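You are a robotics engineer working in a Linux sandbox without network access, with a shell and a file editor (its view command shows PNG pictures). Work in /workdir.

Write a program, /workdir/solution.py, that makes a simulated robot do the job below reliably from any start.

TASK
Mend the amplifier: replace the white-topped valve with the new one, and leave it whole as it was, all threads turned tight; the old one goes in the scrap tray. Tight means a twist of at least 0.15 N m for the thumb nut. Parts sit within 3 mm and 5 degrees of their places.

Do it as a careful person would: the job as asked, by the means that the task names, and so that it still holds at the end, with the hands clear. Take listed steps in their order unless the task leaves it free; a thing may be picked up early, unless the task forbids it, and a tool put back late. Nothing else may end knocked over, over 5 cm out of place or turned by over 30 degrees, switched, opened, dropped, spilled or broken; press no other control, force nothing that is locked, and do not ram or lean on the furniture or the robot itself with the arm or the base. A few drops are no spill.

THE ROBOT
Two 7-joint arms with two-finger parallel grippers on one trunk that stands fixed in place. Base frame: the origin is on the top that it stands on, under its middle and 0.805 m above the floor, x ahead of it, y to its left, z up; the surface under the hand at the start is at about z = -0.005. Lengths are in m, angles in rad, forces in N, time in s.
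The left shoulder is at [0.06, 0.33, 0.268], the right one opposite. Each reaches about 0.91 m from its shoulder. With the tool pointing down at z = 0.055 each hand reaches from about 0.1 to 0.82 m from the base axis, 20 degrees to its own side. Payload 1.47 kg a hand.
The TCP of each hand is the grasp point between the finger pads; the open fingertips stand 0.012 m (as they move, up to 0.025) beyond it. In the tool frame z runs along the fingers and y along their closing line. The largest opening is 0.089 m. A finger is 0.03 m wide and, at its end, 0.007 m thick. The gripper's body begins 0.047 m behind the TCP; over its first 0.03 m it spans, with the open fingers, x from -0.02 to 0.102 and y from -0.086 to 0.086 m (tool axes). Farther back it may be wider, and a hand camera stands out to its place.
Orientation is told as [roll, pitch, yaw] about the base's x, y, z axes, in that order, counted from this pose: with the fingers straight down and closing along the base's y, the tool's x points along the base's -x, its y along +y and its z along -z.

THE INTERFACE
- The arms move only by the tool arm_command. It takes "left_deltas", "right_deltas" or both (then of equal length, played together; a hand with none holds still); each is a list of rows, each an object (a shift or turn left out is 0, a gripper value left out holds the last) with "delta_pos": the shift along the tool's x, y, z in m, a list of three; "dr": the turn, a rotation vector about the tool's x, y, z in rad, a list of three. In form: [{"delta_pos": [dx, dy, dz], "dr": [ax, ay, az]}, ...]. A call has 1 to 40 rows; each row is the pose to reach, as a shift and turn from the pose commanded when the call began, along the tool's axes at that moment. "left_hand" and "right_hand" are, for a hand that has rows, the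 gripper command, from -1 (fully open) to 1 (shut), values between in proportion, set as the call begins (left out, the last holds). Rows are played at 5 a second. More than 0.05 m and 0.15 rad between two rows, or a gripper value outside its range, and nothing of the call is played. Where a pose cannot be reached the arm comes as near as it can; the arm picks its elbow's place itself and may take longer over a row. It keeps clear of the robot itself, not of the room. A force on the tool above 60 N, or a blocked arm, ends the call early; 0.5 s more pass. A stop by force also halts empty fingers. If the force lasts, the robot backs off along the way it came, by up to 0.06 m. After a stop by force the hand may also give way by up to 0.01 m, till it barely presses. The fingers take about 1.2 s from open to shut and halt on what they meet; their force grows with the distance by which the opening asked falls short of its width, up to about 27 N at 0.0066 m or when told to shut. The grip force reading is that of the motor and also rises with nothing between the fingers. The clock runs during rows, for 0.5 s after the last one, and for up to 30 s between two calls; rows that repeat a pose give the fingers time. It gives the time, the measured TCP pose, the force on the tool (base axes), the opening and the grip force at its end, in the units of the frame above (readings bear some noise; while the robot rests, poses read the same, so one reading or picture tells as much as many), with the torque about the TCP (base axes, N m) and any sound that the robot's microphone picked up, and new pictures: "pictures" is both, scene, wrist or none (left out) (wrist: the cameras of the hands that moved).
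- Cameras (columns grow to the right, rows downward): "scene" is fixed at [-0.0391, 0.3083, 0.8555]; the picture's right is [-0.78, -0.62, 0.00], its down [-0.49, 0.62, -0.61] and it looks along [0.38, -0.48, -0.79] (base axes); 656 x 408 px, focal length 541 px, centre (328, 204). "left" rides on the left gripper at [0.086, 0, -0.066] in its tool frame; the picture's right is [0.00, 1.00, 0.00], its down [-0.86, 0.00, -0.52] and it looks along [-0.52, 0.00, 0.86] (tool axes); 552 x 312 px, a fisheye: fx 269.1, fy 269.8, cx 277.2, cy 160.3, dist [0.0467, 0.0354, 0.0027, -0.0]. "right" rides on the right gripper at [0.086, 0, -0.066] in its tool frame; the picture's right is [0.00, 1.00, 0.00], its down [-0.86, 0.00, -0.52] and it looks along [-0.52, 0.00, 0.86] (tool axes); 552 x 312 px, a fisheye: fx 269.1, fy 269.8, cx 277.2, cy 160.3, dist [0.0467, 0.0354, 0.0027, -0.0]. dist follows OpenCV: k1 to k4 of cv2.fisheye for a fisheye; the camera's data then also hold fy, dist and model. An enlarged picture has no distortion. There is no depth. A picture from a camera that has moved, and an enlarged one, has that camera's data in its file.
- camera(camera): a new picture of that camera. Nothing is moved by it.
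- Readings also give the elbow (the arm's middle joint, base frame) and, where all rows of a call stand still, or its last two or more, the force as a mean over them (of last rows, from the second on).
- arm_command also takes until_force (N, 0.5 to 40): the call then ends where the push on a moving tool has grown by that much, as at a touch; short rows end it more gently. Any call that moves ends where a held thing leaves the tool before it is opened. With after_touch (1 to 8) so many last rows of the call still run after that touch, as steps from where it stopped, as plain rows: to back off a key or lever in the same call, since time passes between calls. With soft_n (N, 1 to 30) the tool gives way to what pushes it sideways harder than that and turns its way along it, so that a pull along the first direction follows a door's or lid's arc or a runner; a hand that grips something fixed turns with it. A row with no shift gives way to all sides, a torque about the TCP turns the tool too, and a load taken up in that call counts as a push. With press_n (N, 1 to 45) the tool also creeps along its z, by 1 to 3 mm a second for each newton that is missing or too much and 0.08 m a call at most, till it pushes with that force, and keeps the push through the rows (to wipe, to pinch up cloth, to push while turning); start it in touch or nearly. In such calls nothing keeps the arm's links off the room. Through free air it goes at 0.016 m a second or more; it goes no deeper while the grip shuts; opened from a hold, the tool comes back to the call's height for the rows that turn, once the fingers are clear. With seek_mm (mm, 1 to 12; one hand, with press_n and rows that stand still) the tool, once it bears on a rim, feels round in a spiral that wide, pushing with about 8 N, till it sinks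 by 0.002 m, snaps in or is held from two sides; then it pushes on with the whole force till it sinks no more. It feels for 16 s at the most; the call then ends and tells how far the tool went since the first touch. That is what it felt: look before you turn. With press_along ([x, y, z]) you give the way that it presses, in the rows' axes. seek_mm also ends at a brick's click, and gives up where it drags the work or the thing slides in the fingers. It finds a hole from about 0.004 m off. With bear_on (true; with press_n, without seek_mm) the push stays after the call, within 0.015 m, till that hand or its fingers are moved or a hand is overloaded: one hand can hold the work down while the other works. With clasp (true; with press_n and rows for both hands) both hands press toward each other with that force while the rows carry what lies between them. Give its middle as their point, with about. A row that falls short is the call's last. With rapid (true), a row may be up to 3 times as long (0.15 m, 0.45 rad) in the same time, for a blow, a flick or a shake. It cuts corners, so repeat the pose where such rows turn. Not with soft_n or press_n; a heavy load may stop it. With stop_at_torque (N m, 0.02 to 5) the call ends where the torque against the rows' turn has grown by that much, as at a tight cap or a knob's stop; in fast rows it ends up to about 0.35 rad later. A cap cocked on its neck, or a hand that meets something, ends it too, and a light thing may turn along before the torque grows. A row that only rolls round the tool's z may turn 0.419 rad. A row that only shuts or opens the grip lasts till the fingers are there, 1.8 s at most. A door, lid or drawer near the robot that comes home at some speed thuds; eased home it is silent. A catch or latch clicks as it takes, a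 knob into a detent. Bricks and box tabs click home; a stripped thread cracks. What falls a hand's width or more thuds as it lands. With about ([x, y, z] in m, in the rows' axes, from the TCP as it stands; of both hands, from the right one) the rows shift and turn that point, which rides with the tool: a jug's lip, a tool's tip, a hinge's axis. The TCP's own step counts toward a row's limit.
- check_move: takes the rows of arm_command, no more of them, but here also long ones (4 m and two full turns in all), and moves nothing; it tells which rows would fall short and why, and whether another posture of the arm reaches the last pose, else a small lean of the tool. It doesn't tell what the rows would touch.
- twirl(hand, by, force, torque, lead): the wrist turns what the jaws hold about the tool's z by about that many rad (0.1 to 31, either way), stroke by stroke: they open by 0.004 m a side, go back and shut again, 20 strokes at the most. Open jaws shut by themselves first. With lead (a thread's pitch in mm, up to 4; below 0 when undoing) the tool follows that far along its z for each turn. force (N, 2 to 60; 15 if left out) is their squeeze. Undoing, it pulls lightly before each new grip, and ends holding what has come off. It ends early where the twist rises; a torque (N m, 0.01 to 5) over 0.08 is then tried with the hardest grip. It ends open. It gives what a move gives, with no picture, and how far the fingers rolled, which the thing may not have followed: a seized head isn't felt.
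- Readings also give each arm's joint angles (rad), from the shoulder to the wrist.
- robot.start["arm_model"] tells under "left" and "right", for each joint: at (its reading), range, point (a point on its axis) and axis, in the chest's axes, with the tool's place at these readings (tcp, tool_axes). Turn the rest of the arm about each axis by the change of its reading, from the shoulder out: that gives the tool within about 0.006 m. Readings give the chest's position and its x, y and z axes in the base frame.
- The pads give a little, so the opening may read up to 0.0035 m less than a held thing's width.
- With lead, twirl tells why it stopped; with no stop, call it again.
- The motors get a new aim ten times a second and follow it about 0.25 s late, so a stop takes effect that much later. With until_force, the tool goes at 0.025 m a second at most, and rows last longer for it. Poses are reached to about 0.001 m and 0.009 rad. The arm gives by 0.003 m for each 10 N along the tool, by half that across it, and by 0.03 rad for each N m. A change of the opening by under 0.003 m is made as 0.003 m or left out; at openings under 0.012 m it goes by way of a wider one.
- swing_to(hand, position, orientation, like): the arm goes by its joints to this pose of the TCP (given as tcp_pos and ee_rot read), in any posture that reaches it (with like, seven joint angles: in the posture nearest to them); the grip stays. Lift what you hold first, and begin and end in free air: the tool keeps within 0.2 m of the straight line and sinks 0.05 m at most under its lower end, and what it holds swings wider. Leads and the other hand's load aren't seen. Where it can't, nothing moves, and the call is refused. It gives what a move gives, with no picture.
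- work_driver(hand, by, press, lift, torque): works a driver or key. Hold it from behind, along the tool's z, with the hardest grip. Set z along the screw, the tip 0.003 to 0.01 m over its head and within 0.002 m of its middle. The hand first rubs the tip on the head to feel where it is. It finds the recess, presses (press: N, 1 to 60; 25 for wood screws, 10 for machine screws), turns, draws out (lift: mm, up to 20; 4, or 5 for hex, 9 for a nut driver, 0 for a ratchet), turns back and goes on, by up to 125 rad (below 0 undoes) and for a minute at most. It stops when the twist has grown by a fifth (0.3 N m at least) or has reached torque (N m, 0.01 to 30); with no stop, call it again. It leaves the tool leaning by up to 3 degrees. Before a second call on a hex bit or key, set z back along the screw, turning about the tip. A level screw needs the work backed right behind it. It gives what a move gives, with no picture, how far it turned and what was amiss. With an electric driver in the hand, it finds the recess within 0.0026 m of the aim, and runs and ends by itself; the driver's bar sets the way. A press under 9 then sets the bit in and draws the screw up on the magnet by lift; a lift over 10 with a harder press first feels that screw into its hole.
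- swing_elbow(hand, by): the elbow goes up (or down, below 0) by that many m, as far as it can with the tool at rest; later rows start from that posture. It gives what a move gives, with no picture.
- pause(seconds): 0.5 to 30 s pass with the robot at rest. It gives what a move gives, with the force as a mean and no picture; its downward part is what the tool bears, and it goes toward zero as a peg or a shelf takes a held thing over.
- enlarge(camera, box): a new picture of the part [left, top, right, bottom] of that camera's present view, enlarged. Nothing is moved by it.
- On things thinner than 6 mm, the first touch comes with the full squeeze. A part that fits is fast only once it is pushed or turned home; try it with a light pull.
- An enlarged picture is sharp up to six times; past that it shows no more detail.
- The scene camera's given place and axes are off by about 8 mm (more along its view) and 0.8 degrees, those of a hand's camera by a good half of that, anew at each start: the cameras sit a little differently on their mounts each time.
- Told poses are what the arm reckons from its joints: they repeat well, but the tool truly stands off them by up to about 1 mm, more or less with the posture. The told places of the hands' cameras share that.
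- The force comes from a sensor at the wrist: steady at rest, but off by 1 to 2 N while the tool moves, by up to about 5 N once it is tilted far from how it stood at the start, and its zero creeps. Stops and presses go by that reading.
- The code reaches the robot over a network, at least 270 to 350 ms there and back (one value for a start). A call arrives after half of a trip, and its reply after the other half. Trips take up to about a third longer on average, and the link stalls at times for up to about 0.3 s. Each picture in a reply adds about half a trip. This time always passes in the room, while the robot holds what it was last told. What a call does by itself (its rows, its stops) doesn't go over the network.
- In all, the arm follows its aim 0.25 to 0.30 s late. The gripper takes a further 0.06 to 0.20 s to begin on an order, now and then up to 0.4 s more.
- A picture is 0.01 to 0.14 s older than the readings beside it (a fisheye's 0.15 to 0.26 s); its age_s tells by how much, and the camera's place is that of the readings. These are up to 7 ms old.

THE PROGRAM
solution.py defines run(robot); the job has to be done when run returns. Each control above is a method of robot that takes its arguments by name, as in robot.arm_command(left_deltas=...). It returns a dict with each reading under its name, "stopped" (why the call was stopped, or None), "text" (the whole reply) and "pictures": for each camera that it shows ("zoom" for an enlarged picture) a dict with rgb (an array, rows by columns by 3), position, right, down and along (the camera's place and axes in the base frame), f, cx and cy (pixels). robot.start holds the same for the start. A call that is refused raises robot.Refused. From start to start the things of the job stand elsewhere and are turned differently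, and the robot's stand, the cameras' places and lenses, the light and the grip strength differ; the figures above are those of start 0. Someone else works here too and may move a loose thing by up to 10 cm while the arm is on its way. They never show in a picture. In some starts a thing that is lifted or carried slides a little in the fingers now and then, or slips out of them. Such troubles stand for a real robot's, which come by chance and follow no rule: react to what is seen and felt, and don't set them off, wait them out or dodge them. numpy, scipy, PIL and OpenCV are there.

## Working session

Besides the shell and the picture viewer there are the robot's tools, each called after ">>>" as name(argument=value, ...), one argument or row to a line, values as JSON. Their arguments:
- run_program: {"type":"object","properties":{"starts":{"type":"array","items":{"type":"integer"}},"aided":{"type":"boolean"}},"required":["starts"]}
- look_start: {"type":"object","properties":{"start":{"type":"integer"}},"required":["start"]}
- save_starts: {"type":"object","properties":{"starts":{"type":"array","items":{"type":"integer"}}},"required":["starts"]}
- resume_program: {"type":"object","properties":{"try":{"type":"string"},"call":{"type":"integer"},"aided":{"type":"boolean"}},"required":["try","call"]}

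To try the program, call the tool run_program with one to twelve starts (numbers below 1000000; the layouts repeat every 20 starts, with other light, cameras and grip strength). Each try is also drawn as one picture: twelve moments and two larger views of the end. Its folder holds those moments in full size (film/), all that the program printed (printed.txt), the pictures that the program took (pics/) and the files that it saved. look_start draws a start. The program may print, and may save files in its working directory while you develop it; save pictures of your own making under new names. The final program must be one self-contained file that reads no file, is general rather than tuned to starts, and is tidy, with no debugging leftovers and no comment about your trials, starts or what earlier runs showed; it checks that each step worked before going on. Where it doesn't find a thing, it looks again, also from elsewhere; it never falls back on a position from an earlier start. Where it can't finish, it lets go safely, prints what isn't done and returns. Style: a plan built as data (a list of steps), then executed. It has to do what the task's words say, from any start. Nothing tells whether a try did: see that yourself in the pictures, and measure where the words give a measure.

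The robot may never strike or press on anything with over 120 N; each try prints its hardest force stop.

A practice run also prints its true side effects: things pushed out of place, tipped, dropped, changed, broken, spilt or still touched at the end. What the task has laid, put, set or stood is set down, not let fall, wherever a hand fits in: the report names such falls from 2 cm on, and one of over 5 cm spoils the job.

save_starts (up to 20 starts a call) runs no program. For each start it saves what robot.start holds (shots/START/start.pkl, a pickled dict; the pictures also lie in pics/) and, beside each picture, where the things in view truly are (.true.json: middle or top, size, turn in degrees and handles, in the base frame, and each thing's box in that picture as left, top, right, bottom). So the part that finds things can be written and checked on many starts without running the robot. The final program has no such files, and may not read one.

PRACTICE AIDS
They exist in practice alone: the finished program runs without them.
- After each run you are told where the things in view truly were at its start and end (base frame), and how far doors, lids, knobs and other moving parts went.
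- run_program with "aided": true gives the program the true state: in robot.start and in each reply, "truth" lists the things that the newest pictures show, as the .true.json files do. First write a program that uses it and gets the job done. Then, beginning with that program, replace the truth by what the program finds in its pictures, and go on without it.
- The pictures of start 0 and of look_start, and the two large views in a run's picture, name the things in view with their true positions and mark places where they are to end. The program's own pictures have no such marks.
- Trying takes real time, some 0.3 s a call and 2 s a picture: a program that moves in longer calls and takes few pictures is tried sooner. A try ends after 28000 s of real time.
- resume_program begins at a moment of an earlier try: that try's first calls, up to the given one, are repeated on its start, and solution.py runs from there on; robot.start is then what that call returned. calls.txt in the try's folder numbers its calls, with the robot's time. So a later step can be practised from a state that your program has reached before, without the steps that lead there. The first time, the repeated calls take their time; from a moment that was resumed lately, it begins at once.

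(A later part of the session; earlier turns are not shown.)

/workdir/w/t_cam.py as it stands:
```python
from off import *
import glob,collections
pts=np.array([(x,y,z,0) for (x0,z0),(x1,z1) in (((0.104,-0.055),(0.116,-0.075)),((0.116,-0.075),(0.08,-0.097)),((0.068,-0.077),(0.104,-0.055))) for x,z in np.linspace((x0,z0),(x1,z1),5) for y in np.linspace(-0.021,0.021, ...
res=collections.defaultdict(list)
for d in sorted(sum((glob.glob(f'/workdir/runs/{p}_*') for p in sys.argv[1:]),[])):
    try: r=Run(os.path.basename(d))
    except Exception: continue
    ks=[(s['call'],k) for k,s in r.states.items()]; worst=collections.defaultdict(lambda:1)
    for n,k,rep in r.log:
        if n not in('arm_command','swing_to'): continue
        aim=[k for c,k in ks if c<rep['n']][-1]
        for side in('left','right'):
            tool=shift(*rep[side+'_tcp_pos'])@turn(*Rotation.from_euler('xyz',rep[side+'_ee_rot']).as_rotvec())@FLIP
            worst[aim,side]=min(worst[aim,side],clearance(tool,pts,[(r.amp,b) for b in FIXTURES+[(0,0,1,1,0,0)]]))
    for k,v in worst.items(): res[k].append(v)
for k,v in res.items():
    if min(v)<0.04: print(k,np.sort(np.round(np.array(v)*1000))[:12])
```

```bash
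cd /workdir && grep "SETBACK\|ROUND\|DROP\|LAST\|chose" runs/052_start361/notes.txt | grep -v "0.559" | cut -c1-160 | tail -42
```

```text
[244 541.0] chose 0.0126 [ 0.3522 -0.265   0.0333 -0.1338 -0.     -0.    ]
[257 568.6] ROUND 2 True
[259 576.9] SETBACK take the cage off something stood in the way
[263 586.1] chose 0.004 [ 0.3584 -0.2048  0.0324 -1.475  -0.     -0.    ]
[272 604.0] chose 0.0126 [ 0.3584 -0.2048  0.0324  0.0958  0.      0.    ]
[286 632.0] ROUND 0 True
[296 652.7] DROP nut amp frame [0.09  0.26  0.007] -132.0 tilt 0 [0.004, 0.017]
[296 652.7] DROP nut amp frame [0.044 0.248 0.007] -108.0 tilt 0 [0.004, 0.017]
[302 655.5] chose 0.0126 [ 0.3527 -0.1807  0.0332  0.0113  0.     -0.    ]
[320 689.8] ROUND 1 True
[330 713.9] DROP nut amp frame [0.09  0.259 0.007] -132.0 tilt 0 [0.004, 0.017]
[330 713.9] DROP nut amp frame [0.048 0.219 0.007] -38.0 tilt 0 [0.004, 0.017]
[336 716.7] chose 0.0126 [ 0.3602 -0.2657  0.0332 -0.1331 -0.     -0.    ]
[353 749.3] ROUND 2 True
[354 751.3] SETBACK take the cage off what was held slipped out
[364 760.3] chose 0.0123 [ 0.3974 -0.1448  0.0334  1.5692 -0.     -0.    ]
[371 781.7] SETBACK test the fingers met something
[381 799.2] chose 0.0078 [ 0.4033 -0.1631  0.0332 -0.9258 -0.     -0.    ]
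[393 823.5] chose 0.0045 [ 0.3693 -0.2273  0.0324 -1.4525 -0.     -0.    ]
[399 837.6] SETBACK test something is in the way of the right nut
[403 847.7] chose 0.0026 [ 0.3465 -0.1055  0.0393 -1.5746  0.0006 -0.0033]
[412 865.1] chose 0.0126 [ 0.3469 -0.0781  0.0324 -0.0309  0.      0.    ]
[423 888.3] ROUND 0 True
[433 907.7] DROP nut amp frame [0.04  0.254 0.01 ] -179.0 tilt 52 [-0.002, 0.03]
[433 907.7] DROP nut amp frame [0.058 0.249 0.007] -3.0 tilt 180 [0.004, 0.017]
[438 910.5] chose 0.0125 [ 0.3747 -0.1625  0.0327  0.6214 -0.     -0.    ]
[452 939.3] ROUND 1 False
[462 962.0] DROP nut amp frame [0.037 0.243 0.007] 146.0 tilt 0 [0.004, 0.017]
[462 962.0] DROP nut amp frame [0.041 0.218 0.007] 61.0 tilt 180 [0.004, 0.017]
[468 964.9] chose 0.0125 [ 0.3451 -0.1986  0.0324  0.4281 -0.     -0.    ]
[475 984.7] SETBACK test the fingers met something
[484 1000.5] chose 0.0121 [ 0.3474 -0.2879  0.0333 -2.3101 -0.     -0.    ]
[491 1019.9] SETBACK test the fingers met something
[501 1035.7] chose 0.0113 [ 0.3424 -0.1895  0.0331 -0.8377 -0.     -0.    ]
[516 1064.2] chose 0.0031 [ 0.3467 -0.1079  0.0324 -1.5718  0.     -0.    ]
[525 1082.9] chose 0.0125 [ 0.3467 -0.1213  0.0324 -0.6159  0.      0.    ]
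[536 1106.2] ROUND 2 True
[546 1126.4] DROP nut amp frame [-0.025  0.184  0.007] 78.0 tilt 0 [0.004, 0.017]
[546 1126.4] DROP nut amp frame [0.041 0.218 0.007] 61.0 tilt 180 [0.004, 0.017]
[552 1129.3] chose 0.0125 [ 0.2963 -0.4183  0.0331  0.6803 -0.     -0.    ]
[566 1159.3] LAST True
[567 1159.3] chose 0.0031 [ 0.3467 -0.1213  0.0324 -1.5584  0.     -0.    ]
```

```bash
cd /workdir && python3 w/build.py final=1 && python3 w/lint.py; python3 w/build.py
```

```text
1592 lines
unused def run
undefined []
longest 110 over110 0
1732 lines
```

>>> run_program(
  starts=[359,370,371,372,373,374,376,377,379,380],
  aided=true,
)

```text
start 359: the program ran to its end; ended at 851 s after 387 calls; force stops 0; side effects: none; picture: runs/053_start359/film.png
truly, at the start (base frame, m): valve cage middle [0.294, 0.05, 0.088], turned -86.0 degrees; new valve middle [0.233, -0.035, 0.01], turned -25.0 degrees; thumb nut middle [0.288, 0.131, 0.141], turned -111.0 degrees; thumb nut middle [0.3, -0.032, 0.141], turned 57.0 degrees; white-topped valve middle [0.294, 0.05, 0.078], turned -86.0 degrees; scrap tray top [0.323, -0.21, 0.003], turned -67.0 degrees; fret file middle [0.549, 0.044, 0.478], turned -85.0 degrees; guitar slide middle [0.55, 0.19, 0.5], turned -86.0 degrees; guitar slide middle [0.546, 0.247, 0.5], turned -84.0 degrees; guitar slide middle [0.539, 0.309, 0.5], turned -83.0 degrees; guitar slide middle [0.605, 0.252, 0.5], turned -86.0 degrees; rosewood fingerboard blank middle [0.631, 0.012, 0.476], turned -85.0 degrees; amplifier leaflet middle [0.569, -0.057, 0.134], turned -87.0 degrees; amplifier middle [0.323, 0.052, 0.072], turned -86.0 degrees; scrap tray middle [0.323, -0.21, 0.012], turned -67.0 degrees; bench tuner switch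 middle [0.48, 0.339, 0.035], turned to -0.0 degrees (shut 0.0, open 50.0)
truly, at the end (base frame, m): keeper bar middle [0.305, 0.451, -0.006], turned 4.0 degrees; valve cage middle [0.242, 0.618, 0.036], turned 4.0 degrees; preamp valve middle [0.291, 0.094, 0.071], turned -86.0 degrees; mains valve middle [0.297, 0.006, 0.076], turned -86.0 degrees; new valve middle [0.476, 0.321, 0.001], turned 175.0 degrees; thumb nut middle [0.346, 0.303, 0.006], turned -56.0 degrees; thumb nut middle [0.331, 0.353, 0.006], turned -109.0 degrees; white-topped valve middle [0.322, -0.209, 0.013], turned 153.0 degrees; scrap tray top [0.323, -0.21, 0.003], turned -67.0 degrees; guitar slide middle [0.539, 0.309, 0.5], turned -83.0 degrees; guitar slide middle [0.546, 0.247, 0.5], turned -84.0 degrees; guitar slide middle [0.55, 0.19, 0.5], turned -86.0 degrees; fret file middle [0.549, 0.044, 0.478], turned -85.0 degrees; guitar slide middle [0.605, 0.252, 0.5], turned -86.0 degrees; amplifier middle [0.324, 0.052, 0.072], turned -86.0 degrees; bench tuner switch middle [0.48, 0.339, 0.035], turned to -0.0 degrees (shut 0.0, open 50.0)
truly, parts that move: bench tuner switch turns from 0 (shut) to 50 (open) degrees: -0 at the start, -0 to -0 on the way, -0 at the end; battery tester test button slides from 0 (shut) to 4 (open) mm: -0 at the start, -0 to -0 on the way, -0 at the end; height gauge switch turns from 0 (shut) to 50 (open) degrees: -0 at the start, -0 to -0 on the way, -0 at the end; height gauge slider slides from 0 (shut) to 58 (open) mm: 0 at the start, 0 to 0 on the way, 0 at the end
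Setback while trying to undo the left nut: what was held slipped out
Setback while trying to lay the new valve ready: something is in the way of the new valve
Setback while trying to lay the new valve ready: something is in the way of the new valve
Setback while trying to lay the new valve ready: something is in the way of the new valve
Setback while trying to lay the new valve ready: something is in the way of the new valve
Setback while trying to lay the new valve ready: something stood in the way
Not done: lay the new valve ready; plug the new valve in; put the bar on; put the cage on; set the right nut on; tighten the right nut; set the left nut on; tighten the left nut; see that the old valve is still in the tray; take the hands clear
calls 387 clock 850.5 wall 1051 cpu 47

start 370: the program ran to its end; ended at 1447 s after 673 calls; force stops 0; side effects: none; picture: runs/053_start370/film.png
truly, at the start (base frame, m): valve cage middle [0.341, 0.165, 0.092], turned -89.0 degrees; preamp valve middle [0.34, 0.209, 0.075], turned -89.0 degrees; mains valve middle [0.341, 0.121, 0.08], turned -89.0 degrees; new valve middle [0.253, 0.064, 0.014], turned 84.0 degrees; thumb nut middle [0.339, 0.247, 0.144], turned -89.0 degrees; thumb nut middle [0.342, 0.083, 0.144], turned -89.0 degrees; white-topped valve middle [0.341, 0.165, 0.082], turned -89.0 degrees; scrap tray top [0.303, -0.125, 0.007], turned -111.0 degrees; fret file middle [0.58, 0.089, 0.482], turned -96.0 degrees; guitar slide middle [0.605, 0.29, 0.504], turned -90.0 degrees; amplifier middle [0.371, 0.165, 0.076], turned -89.0 degrees; scrap tray middle [0.303, -0.125, 0.016], turned -111.0 degrees; amplifier board middle [0.326, 0.154, 0.009], turned -89.0 degrees; punch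 stand middle [0.671, -0.197, 0.5], turned 82.0 degrees; amplifier leaflet middle [0.607, 0.038, 0.138], turned -89.0 degrees; felt polishing block middle [0.283, -0.276, 0.012], turned -89.0 degrees
truly, at the end (base frame, m): valve cage middle [0.342, 0.164, 0.092], turned -89.0 degrees; preamp valve middle [0.341, 0.209, 0.075], turned -89.0 degrees; mains valve middle [0.342, 0.121, 0.08], turned -89.0 degrees; new valve middle [0.341, 0.165, 0.082], turned -150.0 degrees; thumb nut middle [0.34, 0.247, 0.144], turned 59.0 degrees; thumb nut middle [0.343, 0.083, 0.144], turned 70.0 degrees; white-topped valve middle [0.303, -0.122, 0.017], turned 149.0 degrees; scrap tray top [0.303, -0.125, 0.007], turned -111.0 degrees; fret file middle [0.58, 0.089, 0.482], turned -96.0 degrees; guitar slide middle [0.605, 0.29, 0.504], turned -90.0 degrees; amplifier middle [0.371, 0.165, 0.076], turned -89.0 degrees; amplifier board middle [0.326, 0.155, 0.009], turned -89.0 degrees; bench tuner switch middle [0.543, 0.443, 0.039], turned to -0.0 degrees (shut 0.0, open 50.0)
truly, parts that move: bench tuner switch turns from 0 (shut) to 50 (open) degrees: -0 at the start, -0 to -0 on the way, -0 at the end; battery tester test button slides from 0 (shut) to 4 (open) mm: -0 at the start, -0 to -0 on the way, -0 at the end; height gauge switch turns from 0 (shut) to 50 (open) degrees: -0 at the start, -0 to -0 on the way, -0 at the end; height gauge slider slides from 0 (shut) to 58 (open) mm: 0 at the start, 0 to 0 on the way, 0 at the end
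The amplifier is mended and the old valve is in the scrap tray.
calls 673 clock 1446.8 wall 1949 cpu 72

start 371: the program ran to its end; ended at 1483 s after 680 calls; force stops 0; side effects: none; picture: runs/053_start371/film.png
truly, at the start (base frame, m): valve cage middle [0.298, 0.076, 0.09], turned -86.0 degrees; preamp valve middle [0.295, 0.12, 0.074], turned -86.0 degrees; mains valve middle [0.302, 0.032, 0.078], turned -86.0 degrees; new valve middle [0.181, -0.097, 0.012], turned 10.0 degrees; thumb nut middle [0.292, 0.158, 0.143], turned -52.0 degrees; thumb nut middle [0.305, -0.006, 0.144], turned 60.0 degrees; white-topped valve middle [0.298, 0.076, 0.081], turned -86.0 degrees; scrap tray top [0.294, -0.208, 0.006], turned 165.0 degrees; fret rubber middle [0.554, -0.205, 0.488], turned -94.0 degrees; fret file middle [0.557, 0.025, 0.48], turned -92.0 degrees; guitar slide middle [0.542, 0.337, 0.503], turned -83.0 degrees; rosewood fingerboard blank middle [0.634, 0.049, 0.479], turned -83.0 degrees; punch stand middle [0.656, -0.257, 0.499], turned 87.0 degrees; amplifier middle [0.328, 0.078, 0.074], turned -86.0 degrees; bench tuner switch middle [0.484, 0.366, 0.037], turned to -0.0 degrees (shut 0.0, open 50.0); amplifier leaflet middle [0.564, -0.04, 0.136], turned -91.0 degrees
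truly, at the end (base frame, m): valve cage middle [0.299, 0.076, 0.09], turned -86.0 degrees; preamp valve middle [0.295, 0.12, 0.074], turned -86.0 degrees; new valve middle [0.299, 0.076, 0.081], turned -146.0 degrees; thumb nut middle [0.293, 0.158, 0.142], turned -34.0 degrees; thumb nut middle [0.305, -0.006, 0.142], turned -143.0 degrees; white-topped valve middle [0.297, -0.205, 0.016], turned 145.0 degrees; scrap tray top [0.294, -0.208, 0.006], turned 165.0 degrees; guitar slide middle [0.55, 0.275, 0.503], turned -83.0 degrees; guitar slide middle [0.554, 0.217, 0.503], turned -86.0 degrees; guitar slide middle [0.542, 0.337, 0.503], turned -83.0 degrees; guitar slide middle [0.54, 0.396, 0.503], turned -87.0 degrees; fret file middle [0.557, 0.025, 0.48], turned -92.0 degrees; guitar slide middle [0.608, 0.28, 0.503], turned -85.0 degrees; guitar slide middle [0.534, 0.456, 0.503], turned -87.0 degrees; guitar slide middle [0.614, 0.222, 0.503], turned -87.0 degrees; guitar slide middle [0.604, 0.341, 0.503], turned -87.0 degrees
truly, parts that move: bench tuner switch turns from 0 (shut) to 50 (open) degrees: -0 at the start, -0 to -0 on the way, -0 at the end; cloths drawer slides from 0 (shut) to 336 (open) mm: 31.4 at the start, 31.4 to 31.4 on the way, 31.4 at the end; battery tester test button slides from 0 (shut) to 4 (open) mm: -0 at the start, -0 to -0 on the way, -0 at the end; height gauge switch turns from 0 (shut) to 50 (open) degrees: -0 at the start, -0 to -0 on the way, -0 at the end; height gauge slider slides from 0 (shut) to 58 (open) mm: 0 at the start, 0 to 0 on the way, 0 at the end
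Setback while trying to take the cage off: what was held slipped out
Setback while trying to put the cage on: what was held slipped out
The amplifier is mended and the old valve is in the scrap tray.
calls 680 clock 1482.9 wall 1942 cpu 108

start 372: the program ran to its end; ended at 1362 s after 605 calls; force stops 0; side effects: none; picture: runs/053_start372/film.png
truly, at the start (base frame, m): valve cage middle [0.333, 0.122, 0.094], turned -96.0 degrees; preamp valve middle [0.338, 0.165, 0.078], turned -96.0 degrees; mains valve middle [0.328, 0.078, 0.083], turned -96.0 degrees; new valve middle [0.249, 0.052, 0.016], turned -47.0 degrees; thumb nut middle [0.342, 0.203, 0.146], turned -96.0 degrees; thumb nut middle [0.324, 0.04, 0.146], turned -96.0 degrees; white-topped valve middle [0.333, 0.122, 0.085], turned -96.0 degrees; scrap tray top [0.315, -0.183, 0.01], turned -96.0 degrees; fret rubber middle [0.568, -0.223, 0.512], turned 84.0 degrees; fret file middle [0.558, 0.007, 0.485], turned -99.0 degrees; guitar slide middle [0.611, 0.213, 0.507], turned -97.0 degrees; guitar slide middle [0.617, 0.27, 0.507], turned -94.0 degrees; bushing drift middle [0.638, -0.228, 0.55], turned 84.0 degrees; punch stand middle [0.632, -0.288, 0.503], turned 84.0 degrees; pin punch middle [0.634, -0.268, 0.55], turned 84.0 degrees; centre punch middle [0.629, -0.308, 0.55], turned 84.0 degrees
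truly, at the end (base frame, m): valve cage middle [0.334, 0.121, 0.094], turned -96.0 degrees; preamp valve middle [0.339, 0.166, 0.078], turned -96.0 degrees; mains valve middle [0.329, 0.078, 0.083], turned -96.0 degrees; new valve middle [0.334, 0.122, 0.085], turned -157.0 degrees; thumb nut middle [0.343, 0.204, 0.146], turned 50.0 degrees; thumb nut middle [0.325, 0.04, 0.146], turned 56.0 degrees; white-topped valve middle [0.315, -0.18, 0.02], turned 164.0 degrees; scrap tray top [0.316, -0.183, 0.01], turned -96.0 degrees; guitar slide middle [0.611, 0.213, 0.507], turned -97.0 degrees; amplifier middle [0.364, 0.119, 0.078], turned -96.0 degrees; fret file middle [0.558, 0.007, 0.485], turned -99.0 degrees; amplifier board middle [0.318, 0.114, 0.011], turned -96.0 degrees; bench tuner switch middle [0.569, 0.373, 0.042], turned to -0.0 degrees (shut 0.0, open 50.0)
truly, parts that move: bench tuner switch turns from 0 (shut) to 50 (open) degrees: -0 at the start, -0 to -0 on the way, -0 at the end; battery tester test button slides from 0 (shut) to 4 (open) mm: -0 at the start, -0 to -0 on the way, -0 at the end; height gauge switch turns from 0 (shut) to 50 (open) degrees: -0 at the start, -0 to -0 on the way, -0 at the end; height gauge slider slides from 0 (shut) to 58 (open) mm: 0 at the start, 0 to 0 on the way, 0 at the end
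The amplifier is mended and the old valve is in the scrap tray.
calls 605 clock 1362.2 wall 1871 cpu 72

start 373: the program ran to its end; ended at 1383 s after 643 calls; force stops 0; side effects: none; picture: runs/053_start373/film.png
truly, at the start (base frame, m): valve cage middle [0.288, 0.131, 0.093], turned -97.0 degrees; mains valve middle [0.283, 0.088, 0.081], turned -97.0 degrees; new valve middle [0.267, -0.042, 0.015], turned 43.0 degrees; thumb nut middle [0.298, 0.213, 0.145], turned -97.0 degrees; thumb nut middle [0.279, 0.05, 0.146], turned 16.0 degrees; white-topped valve middle [0.288, 0.131, 0.084], turned -97.0 degrees; scrap tray top [0.239, -0.147, 0.009], turned -142.0 degrees; fret rubber middle [0.484, -0.182, 0.488], turned -102.0 degrees; guitar slide middle [0.566, 0.221, 0.506], turned -97.0 degrees; fret file middle [0.53, 0.076, 0.483], turned -98.0 degrees; guitar slide middle [0.573, 0.278, 0.506], turned -94.0 degrees; guitar slide middle [0.578, 0.34, 0.506], turned -94.0 degrees; guitar slide middle [0.626, 0.214, 0.506], turned -98.0 degrees; guitar slide middle [0.631, 0.271, 0.506], turned -96.0 degrees; guitar slide middle [0.586, 0.398, 0.506], turned -98.0 degrees; guitar slide middle [0.639, 0.332, 0.506], turned -98.0 degrees
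truly, at the end (base frame, m): valve cage middle [0.288, 0.131, 0.093], turned -97.0 degrees; mains valve middle [0.283, 0.088, 0.081], turned -97.0 degrees; new valve middle [0.288, 0.131, 0.084], turned 172.0 degrees; thumb nut middle [0.297, 0.213, 0.145], turned 53.0 degrees; thumb nut middle [0.278, 0.05, 0.145], turned 28.0 degrees; white-topped valve middle [0.238, -0.147, 0.019], turned 157.0 degrees; scrap tray top [0.239, -0.147, 0.009], turned -142.0 degrees; fret file middle [0.53, 0.076, 0.483], turned -98.0 degrees; guitar slide middle [0.566, 0.221, 0.506], turned -97.0 degrees; guitar slide middle [0.573, 0.278, 0.506], turned -94.0 degrees; guitar slide middle [0.578, 0.34, 0.506], turned -94.0 degrees; amplifier middle [0.318, 0.128, 0.077], turned -97.0 degrees; guitar slide middle [0.586, 0.398, 0.506], turned -98.0 degrees; guitar slide middle [0.626, 0.214, 0.506], turned -98.0 degrees; guitar slide middle [0.631, 0.271, 0.506], turned -96.0 degrees; guitar slide middle [0.639, 0.332, 0.506], turned -98.0 degrees
truly, parts that move: bench tuner switch turns from 0 (shut) to 50 (open) degrees: -0 at the start, -0 to -0 on the way, -0 at the end; cloths drawer slides from 0 (shut) to 336 (open) mm: 26.2 at the start, 26.2 to 26.2 on the way, 26.2 at the end; battery tester test button slides from 0 (shut) to 4 (open) mm: -0 at the start, -0 to -0 on the way, -0 at the end; height gauge switch turns from 0 (shut) to 50 (open) degrees: -0 at the start, -0 to -0 on the way, -0 at the end; strings drawer slides from 0 (shut) to 336 (open) mm: 0 at the start, 0 to 0 on the way, 0 at the end; height gauge slider slides from 0 (shut) to 58 (open) mm: 0 at the start, 0 to 0 on the way, 0 at the end
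Setback while trying to put the bar on: the bar is not where it was
The amplifier is mended and the old valve is in the scrap tray.
calls 643 clock 1383.2 wall 1885 cpu 83

start 374: the program ran to its end; ended at 1339 s after 627 calls; force stops 0; side effects: none; picture: runs/053_start374/film.png
truly, at the start (base frame, m): 
truly, at the end (base frame, m): 
truly, parts that move: bench tuner switch turns from 0 (shut) to 50 (open) degrees: -0 at the start, -0 to -0 on the way, -0 at the end; battery tester test button slides from 0 (shut) to 4 (open) mm: -0 at the start, -0 to -0 on the way, -0 at the end; height gauge switch turns from 0 (shut) to 50 (open) degrees: -0 at the start, -0 to -0 on the way, -0 at the end; height gauge slider slides from 0 (shut) to 58 (open) mm: 0 at the start, 0 to 0 on the way, 0 at the end
The amplifier is mended and the old valve is in the scrap tray.
calls 627 clock 1338.9 wall 1823 cpu 75

start 376: the program ran to its end; ended at 1445 s after 646 calls; force stops 0; side effects: none; picture: runs/053_start376/film.png
truly, at the start (base frame, m): valve cage middle [0.317, 0.074, 0.092], turned -86.0 degrees; new valve middle [0.193, 0.008, 0.014], turned -21.0 degrees; thumb nut middle [0.312, 0.156, 0.144], turned -86.0 degrees; thumb nut middle [0.322, -0.007, 0.145], turned -95.0 degrees; scrap tray top [0.341, -0.196, 0.007], turned 146.0 degrees; fret file middle [0.574, -0.003, 0.482], turned -84.0 degrees; guitar slide middle [0.575, 0.212, 0.504], turned -87.0 degrees; amplifier middle [0.347, 0.076, 0.076], turned -86.0 degrees; guitar slide middle [0.635, 0.215, 0.504], turned -88.0 degrees; guitar slide middle [0.63, 0.273, 0.504], turned -86.0 degrees; rosewood fingerboard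 blank middle [0.644, 0.052, 0.48], turned -88.0 degrees; amplifier board middle [0.303, 0.063, 0.009], turned -86.0 degrees; bench tuner switch middle [0.507, 0.362, 0.039], turned to -0.0 degrees (shut 0.0, open 50.0); amplifier leaflet middle [0.583, 0.004, 0.138], turned -90.0 degrees; scrap tray middle [0.341, -0.196, 0.016], turned 146.0 degrees
truly, at the end (base frame, m): valve cage middle [0.317, 0.073, 0.092], turned -87.0 degrees; preamp valve middle [0.314, 0.118, 0.075], turned -86.0 degrees; new valve middle [0.316, 0.074, 0.083], turned -147.0 degrees; thumb nut middle [0.312, 0.156, 0.144], turned 77.0 degrees; thumb nut middle [0.322, -0.008, 0.144], turned -44.0 degrees; white-topped valve middle [0.343, -0.198, 0.017], turned -14.0 degrees; scrap tray top [0.341, -0.196, 0.007], turned 146.0 degrees; fret file middle [0.574, -0.003, 0.482], turned -84.0 degrees; amplifier middle [0.347, 0.076, 0.076], turned -86.0 degrees; bench tuner switch middle [0.507, 0.362, 0.039], turned to -0.0 degrees (shut 0.0, open 50.0); amplifier board middle [0.303, 0.064, 0.009], turned -86.0 degrees; rosewood fingerboard blank middle [0.644, 0.052, 0.48], turned -88.0 degrees; felt polishing block middle [0.279, -0.369, 0.012], turned -86.0 degrees
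truly, parts that move: bench tuner switch turns from 0 (shut) to 50 (open) degrees: -0 at the start, -0 to -0 on the way, -0 at the end; battery tester test button slides from 0 (shut) to 4 (open) mm: -0 at the start, -0 to -0 on the way, -0 at the end; cloths drawer slides from 0 (shut) to 336 (open) mm: 0 at the start, 0 to 0 on the way, 0 at the end; height gauge switch turns from 0 (shut) to 50 (open) degrees: -0 at the start, -0 to -0 on the way, -0 at the end; height gauge slider slides from 0 (shut) to 58 (open) mm: 0 at the start, 0 to 0 on the way, 0 at the end
Setback while trying to put the cage on: the cage caught
The amplifier is mended and the old valve is in the scrap tray.
calls 646 clock 1445.0 wall 1933 cpu 90

start 377: the program ran to its end; ended at 1302 s after 581 calls; force stops 0; side effects: none; picture: runs/053_start377/film.png
truly, at the start (base frame, m): valve cage middle [0.324, 0.173, 0.097], turned -92.0 degrees; preamp valve middle [0.326, 0.217, 0.081], turned -92.0 degrees; mains valve middle [0.322, 0.129, 0.085], turned -92.0 degrees; new valve middle [0.19, -0.043, 0.019], turned 80.0 degrees; thumb nut middle [0.327, 0.255, 0.151], turned 121.0 degrees; thumb nut middle [0.321, 0.091, 0.15], turned 166.0 degrees; white-topped valve middle [0.324, 0.173, 0.088], turned -92.0 degrees; scrap tray top [0.364, -0.059, 0.013], turned -76.0 degrees; fret rubber middle [0.559, -0.128, 0.492], turned -91.0 degrees; guitar slide middle [0.597, 0.34, 0.51], turned -90.0 degrees; guitar slide middle [0.595, 0.283, 0.51], turned -93.0 degrees; guitar slide middle [0.597, 0.403, 0.51], turned -89.0 degrees; guitar slide middle [0.656, 0.338, 0.51], turned -92.0 degrees; guitar slide middle [0.655, 0.28, 0.51], turned -93.0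 degrees; guitar slide middle [0.659, 0.4, 0.51], turned -94.0 degrees; punch stand middle [0.632, -0.176, 0.506], turned 85.0 degrees
truly, at the end (base frame, m): valve cage middle [0.325, 0.172, 0.097], turned -92.0 degrees; preamp valve middle [0.326, 0.217, 0.081], turned -92.0 degrees; mains valve middle [0.323, 0.129, 0.085], turned -92.0 degrees; new valve middle [0.325, 0.173, 0.088], turned 176.0 degrees; thumb nut middle [0.328, 0.255, 0.149], turned 114.0 degrees; thumb nut middle [0.321, 0.091, 0.149], turned 61.0 degrees; white-topped valve middle [0.364, -0.056, 0.023], turned 164.0 degrees; scrap tray top [0.364, -0.059, 0.013], turned -76.0 degrees; guitar slide middle [0.595, 0.283, 0.51], turned -93.0 degrees; amplifier middle [0.355, 0.172, 0.081], turned -92.0 degrees; guitar slide middle [0.597, 0.34, 0.51], turned -90.0 degrees; fret file middle [0.582, 0.064, 0.487], turned -98.0 degrees; guitar slide middle [0.597, 0.403, 0.51], turned -89.0 degrees; amplifier board middle [0.309, 0.163, 0.014], turned -92.0 degrees; guitar slide middle [0.655, 0.28, 0.51], turned -93.0 degrees; guitar slide middle [0.656, 0.338, 0.51], turned -92.0 degrees
truly, parts that move: bench tuner switch turns from 0 (shut) to 50 (open) degrees: -0 at the start, -0 to -0 on the way, -0 at the end; battery tester test button slides from 0 (shut) to 4 (open) mm: -0 at the start, -0 to -0 on the way, -0 at the end; height gauge switch turns from 0 (shut) to 50 (open) degrees: -0 at the start, -0 to -0 on the way, -0 at the end; height gauge slider slides from 0 (shut) to 58 (open) mm: 0 at the start, 0 to 0 on the way, 0 at the end
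The amplifier is mended and the old valve is in the scrap tray.
calls 581 clock 1301.7 wall 1755 cpu 70

start 379: the program ran to its end; ended at 1279 s after 608 calls; force stops 0; side effects: none; picture: runs/053_start379/film.png
truly, at the start (base frame, m): valve cage middle [0.294, 0.05, 0.088], turned -86.0 degrees; preamp valve middle [0.29, 0.093, 0.071], turned -86.0 degrees; mains valve middle [0.297, 0.006, 0.076], turned -86.0 degrees; new valve middle [0.233, -0.035, 0.01], turned -25.0 degrees; thumb nut middle [0.288, 0.131, 0.141], turned -111.0 degrees; thumb nut middle [0.3, -0.032, 0.141], turned 57.0 degrees; white-topped valve middle [0.294, 0.05, 0.078], turned -86.0 degrees; scrap tray top [0.323, -0.21, 0.003], turned -67.0 degrees; amplifier middle [0.323, 0.052, 0.072], turned -86.0 degrees; amplifier leaflet middle [0.569, -0.057, 0.134], turned -87.0 degrees; amplifier board middle [0.279, 0.038, 0.005], turned -86.0 degrees; bench tuner switch middle [0.48, 0.339, 0.035], turned to -0.0 degrees (shut 0.0, open 50.0); scrap tray middle [0.323, -0.21, 0.012], turned -67.0 degrees
truly, at the end (base frame, m): valve cage middle [0.294, 0.05, 0.088], turned -86.0 degrees; preamp valve middle [0.291, 0.093, 0.071], turned -86.0 degrees; mains valve middle [0.297, 0.006, 0.076], turned -86.0 degrees; new valve middle [0.294, 0.05, 0.078], turned -147.0 degrees; thumb nut middle [0.288, 0.131, 0.14], turned -79.0 degrees; thumb nut middle [0.3, -0.032, 0.14], turned -129.0 degrees; white-topped valve middle [0.325, -0.208, 0.014], turned 153.0 degrees; scrap tray top [0.323, -0.21, 0.003], turned -67.0 degrees; fret file middle [0.549, 0.044, 0.478], turned -85.0 degrees; amplifier middle [0.324, 0.052, 0.072], turned -86.0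 degrees; bench tuner switch middle [0.48, 0.339, 0.035], turned to -0.0 degrees (shut 0.0, open 50.0); amplifier board middle [0.28, 0.039, 0.005], turned -86.0 degrees; rosewood fingerboard blank middle [0.631, 0.012, 0.476], turned -85.0 degrees; felt polishing block middle [0.261, -0.394, 0.008], turned -86.0 degrees; battery tester test button middle [0.492, 0.487, 0.032], slid to -0.0 (shut 0.0, open 0.004)
truly, parts that move: bench tuner switch turns from 0 (shut) to 50 (open) degrees: -0 at the start, -0 to -0 on the way, -0 at the end; battery tester test button slides from 0 (shut) to 4 (open) mm: -0 at the start, -0 to -0 on the way, -0 at the end; height gauge switch turns from 0 (shut) to 50 (open) degrees: -0 at the start, -0 to -0 on the way, -0 at the end; height gauge slider slides from 0 (shut) to 58 (open) mm: 0 at the start, 0 to 0 on the way, 0 at the end
The amplifier is mended and the old valve is in the scrap tray.
calls 608 clock 1278.4 wall 1685 cpu 67

start 380: the program ran to its end; ended at 1561 s after 719 calls; force stops 0; side effects: none; picture: runs/053_start380/film.png
truly, at the start (base frame, m): valve cage middle [0.309, 0.062, 0.092], turned -90.0 degrees; preamp valve middle [0.309, 0.106, 0.076], turned -90.0 degrees; mains valve middle [0.308, 0.018, 0.08], turned -90.0 degrees; new valve middle [0.182, 0.006, 0.014], turned -73.0 degrees; thumb nut middle [0.309, 0.144, 0.145], turned 70.0 degrees; thumb nut middle [0.308, -0.02, 0.144], turned -90.0 degrees; white-topped valve middle [0.309, 0.062, 0.083], turned -90.0 degrees; scrap tray top [0.266, -0.227, 0.008], turned 77.0 degrees; amplifier leaflet middle [0.543, -0.048, 0.138], turned -94.0 degrees; amplifier middle [0.339, 0.062, 0.076], turned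 -90.0 degrees; scrap tray middle [0.266, -0.227, 0.016], turned 77.0 degrees; amplifier board middle [0.293, 0.052, 0.009], turned -90.0 degrees; bench tuner switch middle [0.518, 0.335, 0.039], turned to -0.0 degrees (shut 0.0, open 50.0); open wax tin middle [0.4, -0.379, 0.005], turned 90.0 degrees; felt polishing block middle [0.24, -0.378, 0.013], turned -90.0 degrees
truly, at the end (base frame, m): valve cage middle [0.31, 0.061, 0.092], turned -90.0 degrees; preamp valve middle [0.309, 0.105, 0.076], turned -90.0 degrees; mains valve middle [0.309, 0.017, 0.08], turned -90.0 degrees; new valve middle [0.309, 0.062, 0.083], turned 178.0 degrees; thumb nut middle [0.31, 0.143, 0.144], turned 100.0 degrees; thumb nut middle [0.309, -0.021, 0.144], turned 6.0 degrees; white-topped valve middle [0.267, -0.224, 0.018], turned 157.0 degrees; scrap tray top [0.266, -0.227, 0.008], turned 77.0 degrees; fret file middle [0.563, 0.024, 0.482], turned -83.0 degrees; amplifier middle [0.339, 0.061, 0.076], turned -90.0 degrees; bench tuner switch middle [0.518, 0.335, 0.039], turned to -0.0 degrees (shut 0.0, open 50.0); amplifier board middle [0.294, 0.052, 0.009], turned -90.0 degrees; felt polishing block middle [0.24, -0.378, 0.013], turned -90.0 degrees
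truly, parts that move: bench tuner switch turns from 0 (shut) to 50 (open) degrees: -0 at the start, -0 to -0 on the way, -0 at the end; battery tester test button slides from 0 (shut) to 4 (open) mm: -0 at the start, -0 to -0 on the way, -0 at the end; cloths drawer slides from 0 (shut) to 336 (open) mm: 50.4 at the start, 50.4 to 50.4 on the way, 50.4 at the end; height gauge switch turns from 0 (shut) to 50 (open) degrees: -0 at the start, -0 to -0 on the way, -0 at the end; height gauge slider slides from 0 (shut) to 58 (open) mm: 0 at the start, 0 to 0 on the way, 0 at the end
Setback while trying to undo the right nut: what was held slipped out
Setback while trying to set the right nut on: the right nut is not where it was
Setback while trying to set the left nut on: what was held slipped out
The amplifier is mended and the old valve is in the scrap tray.
calls 719 clock 1560.7 wall 2033 cpu 89
```

```bash
cd /workdir && awk '/===== lay the new/{p=1} p' runs/053_start359/notes.txt | grep -v "search\|check every" | cut -c1-215 | head -90; cd w; python3 t_cam.py 053 | head -30
```

```text
[305 667.8] ===== lay the new valve ready
[306 675.9]    . l [0.3257 0.3419 0.2688] e [ 0.8  0.6 -0.4] [0. 4. 3.] w 0.0883 F [ 0.3 -0.1 -0.4] T [ 0.03  0.02 -0.01] q [ 0.2 -0.8 -0.2  2.5 -0.1  1.4 -0.8]  
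[308 675.9] see (0.012, 0.012) 1.0 [0.7  0.15 0.84] [-0. -0. -0.] [0.3468 0.3025 0.0145]
[309 675.9] see (0.012, 0.012) 1.0 [ 0.53  0.32 -0.16] [-0. -0. -0.] [0.3319 0.3529 0.013 ]
[310 680.7]    . l [0.195  0.6096 0.2699] e [0.7 0.3 0.7] [ 2.  2. -0.] w 0.0883 F [ 0.8  0.  -0.5] T [0.   0.12 0.  ] q [-0.4 -0.7 -0.6  2.4 -0.4  1.4 -0.5]  
[312 680.7] see (0.027, 0.097) 0.9955 [-0.29  0.34  0.09] [-7. -5. -0.] [0.2419 0.6167 0.0812]
[313 685.5]    . l [0.2792 0.4812 0.2697] e [1.1 0.6 0.5] [-2. -1.  1.] w 0.0883 F [ 0.8  0.7 -0.3] T [-0.11  0.12  0.  ] q [-0.2 -0.8 -0.3  2.5 -0.2  1.4 -0.6]  
[315 685.5] see (0.011, 0.09) 1.0 [-0.12 -0.28 -0.04] [-0. -0.  0.] [ 0.3055  0.4507 -0.0013]
[316 692.2]    . l [ 0.2922 -0.1088  0.2693] e [1.6 0.1 0.1] [ 3.  2. -2.] w 0.0883 F [ 0.5  0.1 -0.5] T [-0.02  0.08  0.01] q [ 0.7  0.1  0.4  1.8 -0.   1.2 -0.9]  
[319 692.2] see (0.0105, 0.036) 0.9118 [ 1.12 -0.49  2.07] [-0. -0. -8.] [ 0.2373 -0.0347  0.0118]
[319 692.2] colours [138.6644  49.9289  30.8116] [29.7961 25.9026 22.2457]
[320 692.2] chose 0.0086 [ 0.4249 -1.173   0.03   -0.8286  0.2272 -0.1044]
[321 699.8]    . l [ 0.2255 -0.0615  0.1386] e [0.7 0.5 0.1] [-1.  3. -1.] w 0.0557 F [ 0.3  0.3 -0.4] T [-0.04  0.04  0.01] q [ 0.8  0.1  0.5  2.2 -0.2  1.1 -0.6]  
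[322 703.3]    . l [ 0.2256 -0.0614  0.0749] e [ 0.8  0.6 -0.1] [-1.  3. -1.] w 0.0557 F [ 0.7 -0.1 -0.1] T [0.01 0.09 0.04] q [ 0.8  0.2  0.4  2.2 -0.3  0.9 -0.5] {'until_force': 6} 
[324 704.6] see (0.0105, 0.036) 0.8666 [-0.97 -0.32 -1.38] [ 0.  0. -5.] [ 0.2363 -0.0346  0.0104]
[325 706.8]    . l [ 0.2242 -0.0616  0.0636] e [ 0.6  0.2 -0. ] [ 2.  4. -3.] w 0.0557 F [ 0.4 -0.1 -0.1] T [0.01 0.06 0.02] q [ 0.8  0.3  0.4  2.2 -0.4  0.9 -0.5]  
[326 708.2]    . l [ 0.2243 -0.0617  0.0637] e [0.7 0.1 0.1] [ 2.  4. -3.] w 0.0355 F [ 0.6 -0.1 -0.4] T [0.02 0.09 0.03] q [ 0.8  0.3  0.4  2.2 -0.4  0.9 -0.5]  
[327 710.7]    . l [ 0.224  -0.0615  0.0334] e [0.4 0.3 0.8] [ 2.  4. -3.] w 0.0355 F [ 1.  -0.1 -0.1] T [0.01 0.14 0.04] q [ 0.8  0.3  0.4  2.2 -0.4  0.8 -0.4] {'until_force': 5} 
[328 713.3]    . l [ 0.224  -0.0617  0.0268] e [0.4 0.1 6.2] [ 1.  3. -3.] w 0.0352 F [0.3 0.1 0.2] T [0.02 0.06 0.03] q [ 0.8  0.4  0.4  2.2 -0.4  0.8 -0.4] {'until_force': 3} ["stopped in row 9 (left hand): the fo
[329 714.6]    . l [ 0.2238 -0.0617  0.0281] e [-0.2 -0.  -0.2] [1. 2. 0.] w 0.0355 F [ 0.6  0.  -0.5] T [0.02 0.08 0.02] q [ 0.8  0.4  0.4  2.2 -0.4  0.8 -0.4]  
[330 716.2]    . l [ 0.2238 -0.0617  0.028 ] e [-0.2 -0.  -0.3] [1. 2. 0.] w 0.0205 F [ 0.8 -0.1 -0.5] T [0.03 0.08 0.04] q [ 0.8  0.4  0.4  2.2 -0.4  0.8 -0.4]  
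[331 718.1]    . l [ 0.2237 -0.0614  0.0533] e [-0.3  0.3  0. ] [-1.  3.  1.] w 0.0205 F [ 0.7 -0.1 -0.7] T [0.04 0.1  0.04] q [ 0.8  0.3  0.4  2.2 -0.4  0.9 -0.5] {'until_force': 12} 
[332 718.1] chose -0.0157 [ 0.2803 -0.1661  0.028  -1.3313  0.2493  0.0183]
[333 722.8]    . l [0.3355 0.2846 0.1427] e [-1.2  1.1 -0.3] [ 0. -4.  4.] w 0.0205 F [ 0.7 -0.2 -0.6] T [0.04 0.1  0.04] q [ 0.3 -0.5 -0.   2.7 -0.3  1.  -1. ]  
[334 727.1]    . l [0.3357 0.2844 0.057 ] e [-1.   0.9 -1. ] [ 0. -2.  4.] w 0.0205 F [ 0.9  0.2 -0.5] T [-0.02  0.12  0.05] q [ 0.3 -0.2 -0.   2.8 -0.4  0.7 -0.9] {'until_force': 6} 
[336 728.4] see (0.0105, 0.036) 0.6545 [-0.14 -2.98 -1.7 ] [25. -0.  1.] [0.3336 0.3113 0.0372]
[336 728.4] held new valve [ 0.04 -2.97 -1.66] [26. -2. -0.]
[337 731.0]    . l [0.3353 0.2877 0.0549] e [-1.1  0.7 -0.4] [-1. -2.  2.] w 0.0205 F [ 0.6 -0.2 -0.7] T [0.03 0.08 0.04] q [ 0.3 -0.2 -0.   2.8 -0.4  0.6 -0.9]  
[338 733.6]    . l [0.3351 0.2878 0.0424] e [-1.3  0.8 27.1] [-1. -2.  2.] w 0.0205 F [0.5 0.2 0.6] T [0.04 0.11 0.05] q [ 0.3 -0.2 -0.   2.9 -0.4  0.6 -0.9] {'until_force': 3} ["stopped in row 9 (left hand): the fo
[338 733.6] SETBACK lay the new valve ready something is in the way of the new valve
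[340 742.2]    . l [0.3353 0.2874 0.2009] e [ 0.2 -0.4  0.5] [-2. -0. -0.] w 0.0205 F [ 0.9 -0.1 -0.7] T [0.02 0.14 0.04] q [ 0.3 -0.6 -0.   2.6 -0.2  1.2 -1.1] {'until_force': 12.3} 
[342 743.6] chose -0.0149 [ 0.2926  0.1145  0.0303 -1.612   0.2228  0.0182]
[343 746.1]    . l [0.3502 0.3636 0.1451] e [-0.7  0.4 -0.3] [-1.  4.  3.] w 0.0205 F [ 0.5  0.2 -0.6] T [-0.02  0.07  0.04] q [ 0.2 -0.5 -0.2  2.7 -0.4  1.  -1.2]  
[344 750.6]    . l [0.351  0.3633 0.0601] e [ 0.1  0.1 -0.2] [-1.  4.  3.] w 0.0205 F [ 0.5  0.  -0.6] T [0.01 0.06 0.04] q [ 0.2 -0.2 -0.2  2.8 -0.5  0.6 -1.1] {'until_force': 6} 
[346 752.0] see (0.0105, 0.036) 0.5678 [-0.01  0.16 -0.25] [ 0. -0. -1.] [0.3488 0.3898 0.0393]
[346 752.0] held new valve [-0.01  0.28 -0.09] [ 1. -0. -0.]
[347 754.5]    . l [0.3512 0.3633 0.0553] e [ 0.3  0.3 -0.1] [0. 3. 2.] w 0.0205 F [ 0.8 -0.5 -0.3] T [0.07 0.11 0.04] q [ 0.2 -0.2 -0.2  2.8 -0.5  0.6 -1.1]  
[348 757.4]    . l [0.3513 0.3633 0.0402] e [ 0.4  0.3 24.8] [1. 5. 3.] w 0.0205 F [ 0.6  0.1 -0.5] T [-0.01  0.09  0.03] q [ 0.2 -0.1 -0.2  2.8 -0.5  0.5 -1.1] {'until_force': 3} ["stopped in row 10 (left hand): th
[348 757.4] SETBACK lay the new valve ready something is in the way of the new valve
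[350 766.1]    . l [0.35   0.3633 0.2007] e [-1.3  0.   0.3] [-1. -1. -0.] w 0.0205 F [ 0.7 -0.1 -0.7] T [0.03 0.1  0.03] q [ 0.2 -0.6 -0.2  2.6 -0.3  1.1 -1.2] {'until_force': 13.1} 
[352 767.5] chose -0.0162 [ 0.2626  0.1182  0.0304 -1.6154  0.2219  0.0183]
[353 769.8]    . l [0.321  0.3604 0.1452] e [ 0.  -0.4 -0.2] [-0. -5.  1.] w 0.0205 F [ 0.7  0.1 -0.5] T [-0.01  0.09  0.05] q [ 0.2 -0.6 -0.2  2.8 -0.4  1.  -1.2]  
[354 774.1]    . l [0.3215 0.3608 0.0596] e [ 0.5  0.  -0.8] [ 1. -4.  1.] w 0.0205 F [ 0.6  0.1 -0.6] T [0.   0.08 0.03] q [ 0.2 -0.3 -0.2  2.9 -0.5  0.6 -1.1] {'until_force': 6} 
[356 775.4] see (0.0105, 0.036) 0.6115 [-0.2  -0.01 -0.15] [-1. -0.  3.] [0.3198 0.3874 0.039 ]
[356 775.4] held new valve [ 0.   -0.1   0.05] [-0. -1.  3.]
[357 778.1]    . l [0.3219 0.3607 0.0554] e [ 1.  -0.1  0. ] [ 1. -7.  2.] w 0.0205 F [ 0.7  0.  -0.3] T [-0.01  0.1   0.03] q [ 0.2 -0.3 -0.2  2.9 -0.5  0.6 -1.1]  
[358 780.8]    . l [0.3212 0.3606 0.0411] e [ 0.3 -0.2 25.7] [ 1. -7.  4.] w 0.0205 F [0.5 0.3 0.4] T [-0.01  0.12  0.04] q [ 0.1 -0.3 -0.2  2.9 -0.6  0.5 -1. ] {'until_force': 3} ["stopped in row 9 (left hand): the
[358 780.8] SETBACK lay the new valve ready something is in the way of the new valve
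[360 789.3]    . l [0.3221 0.3609 0.2002] e [ 0.9  0.3 -0.3] [ 0. -0. -2.] w 0.0205 F [ 0.4  0.1 -0.5] T [0.01 0.06 0.02] q [ 0.2 -0.7 -0.2  2.7 -0.3  1.2 -1.2] {'until_force': 12.1} 
[362 790.7] chose -0.0157 [ 0.2842 -0.0435  0.0304 -1.4568  0.2222  0.0188]
[363 793.3]    . l [0.3439 0.3175 0.1453] e [-0.3  0.1 -0.1] [-1.  4. -4.] w 0.0205 F [ 0.9 -0.1 -0.3] T [0.01 0.14 0.05] q [ 0.3 -0.5 -0.1  2.7 -0.3  1.  -1.1]  
[364 797.6]    . l [0.344  0.3171 0.0604] e [-0.2 -0.3  0. ] [-1.  4. -4.] w 0.0205 F [ 0.7 -0.1 -0.7] T [0.04 0.1  0.04] q [ 0.2 -0.2 -0.1  2.8 -0.4  0.6 -1. ] {'until_force': 6} 
[366 798.9] see (0.0105, 0.036) 0.6545 [-0.42  0.25 -0.25] [-2. -0. -1.] [0.3417 0.3438 0.0395]
[366 798.9] held new valve [ 0.02  0.19 -0.1 ] [-0. -1. -1.]
[367 801.4]    . l [0.3436 0.3171 0.0556] e [-0.6 -0.1  0.1] [-2.  4. -5.] w 0.0205 F [ 0.5 -0.1 -0.5] T [0.03 0.08 0.04] q [ 0.2 -0.2 -0.1  2.8 -0.4  0.6 -1. ]  
[368 804.0]    . l [0.3441 0.3165 0.0445] e [-0.1 -0.7 29. ] [-0.  3. -7.] w 0.0205 F [0.7 0.8 0.9] T [0.08 0.07 0.02] q [ 0.2 -0.2 -0.1  2.8 -0.4  0.6 -1. ] {'until_force': 3} ["stopped in row 8 (left hand): the fo
[368 804.0] SETBACK lay the new valve ready something is in the way of the new valve
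[370 812.6]    . l [0.3437 0.3169 0.2001] e [-0.4  0.4 -0.4] [-1. -0.  1.] w 0.0205 F [ 1.1 -0.1 -0.5] T [0.03 0.15 0.05] q [ 0.3 -0.6 -0.1  2.6 -0.3  1.2 -1.2] {'until_force': 13.3} 
[372 814.0] chose -0.0196 [ 0.2868 -0.4908  0.0305 -1.0089  0.2224  0.0197]
[373 816.9]    . l [0.3133 0.1943 0.146 ] e [ 0.2 -0.3  0.5] [2. 1. 3.] w 0.0205 F [ 0.8  0.  -0.7] T [0.02 0.12 0.05] q [ 0.4 -0.4  0.2  2.7 -0.1  1.  -0.8]  
[374 821.7]    . l [0.3132 0.1945 0.0626] e [ 0.1 -0.1  2.1] [1. 1. 3.] w 0.0205 F [ 0.3  0.1 -0.6] T [0.   0.05 0.03] q [ 0.4 -0.2  0.2  2.8 -0.2  0.7 -0.7] {'until_force': 6} ["stopped in row 18 (left hand): the f
[374 821.7] SETBACK lay the new valve ready something stood in the way
[376 829.7]    . l [0.3128 0.1947 0.2009] e [-0.4  0.2  0.3] [1. 0. 0.] w 0.0205 F [ 0.8 -0.1 -0.8] T [0.04 0.12 0.04] q [ 0.5 -0.5  0.2  2.6 -0.1  1.2 -0.9] {'until_force': 11.6} 
[378 831.0] chose -0.017 [ 0.2991 -0.14    0.0305 -1.3597  0.2224  0.0197]
[379 833.7]    . l [0.3567 0.288  0.1458] e [ 0.3 -0.1  0.3] [2. 1. 3.] w 0.0205 F [ 0.5  0.3 -0.3] T [-0.03  0.07  0.03] q [ 0.3 -0.4 -0.   2.7 -0.3  1.  -1.1]  
[380 838.0]    . l [0.3564 0.2879 0.0603] e [ 0.  -0.2 -0.2] [2. 1. 3.] w 0.0205 F [ 1.2  0.  -0.3] T [0.02 0.18 0.05] q [ 0.3 -0.2 -0.   2.8 -0.4  0.6 -0.9] {'until_force': 6} 
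[382 839.3] see (0.0105, 0.036) 0.3509 [ 6.31  8.62 -0.63] [24. -0.  3.] [0.36   0.3237 0.0392]
[383 842.0]    . l [0.3565 0.2877 0.0552] e [ 0.1 -0.4 -0.3] [2. 1. 3.] w 0.0205 F [ 0.7  0.2 -0.3] T [-0.02  0.11  0.05] q [ 0.3 -0.2 -0.   2.8 -0.4  0.6 -0.9]  
[384 844.6]    . l [0.3568 0.2875 0.0428] e [ 0.4 -0.6 27.3] [2. 1. 3.] w 0.0205 F [1.2 0.4 1.2] T [0.05 0.13 0.04] q [ 0.3 -0.1 -0.   2.8 -0.4  0.6 -0.9] {'until_force': 3} ["stopped in row 9 (left hand): the force
[385 846.2]    . l [0.3568 0.2875 0.0427] e [ 0.   0.  -0.1] [ 0. -0. -0.] w 0.0352 F [ 0.8  0.  -0.2] T [0.   0.1  0.04] q [ 0.3 -0.1 -0.   2.8 -0.4  0.6 -0.9]  
[386 847.6]    . l [0.3565 0.2885 0.0822] e [-0.3  1.  -0.6] [-5.  2. -2.] w 0.0352 F [ 1.   0.4 -0.7] T [-0.03  0.15  0.04] q [ 0.3 -0.2 -0.   2.8 -0.3  0.7 -1. ]  
[387 850.5]    . l [0.2994 0.251  0.3596] e [-0.6  1.  -0.4] [ 0.  0. -2.] w 0.0883 F [ 0.6  0.1 -0.5] T [0.   0.09 0.02] q [ 0.4 -0.8 -0.1  2.3 -0.   1.6 -1.2]  
('undo the left nut', 'left') [27. 61. 61. 62. 62. 62. 62. 62. 62. 62.]
('undo the right nut', 'left') [13. 21. 21. 22. 22. 22. 22. 22. 22. 81.]
('take the bar off', 'left') [23. 34. 34. 44. 50. 50. 50. 50. 50. 50.]
('put the old valve in the scrap tray', 'left') [13. 20. 79. 79. 79. 79. 80. 80. 80. 81.]
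('lay the new valve ready', 'left') [-3. -2. 10. 13. 13. 25. 61. 66. 67. 67.]
('put the bar on', 'left') [23. 34. 44. 49. 50. 50. 50. 51. 51.]
('set the right nut on', 'left') [26. 26. 26. 29. 34. 42. 44. 44. 44.]
('set the left nut on', 'left') [14. 14. 14. 14. 14. 15. 15. 15. 15.]
```

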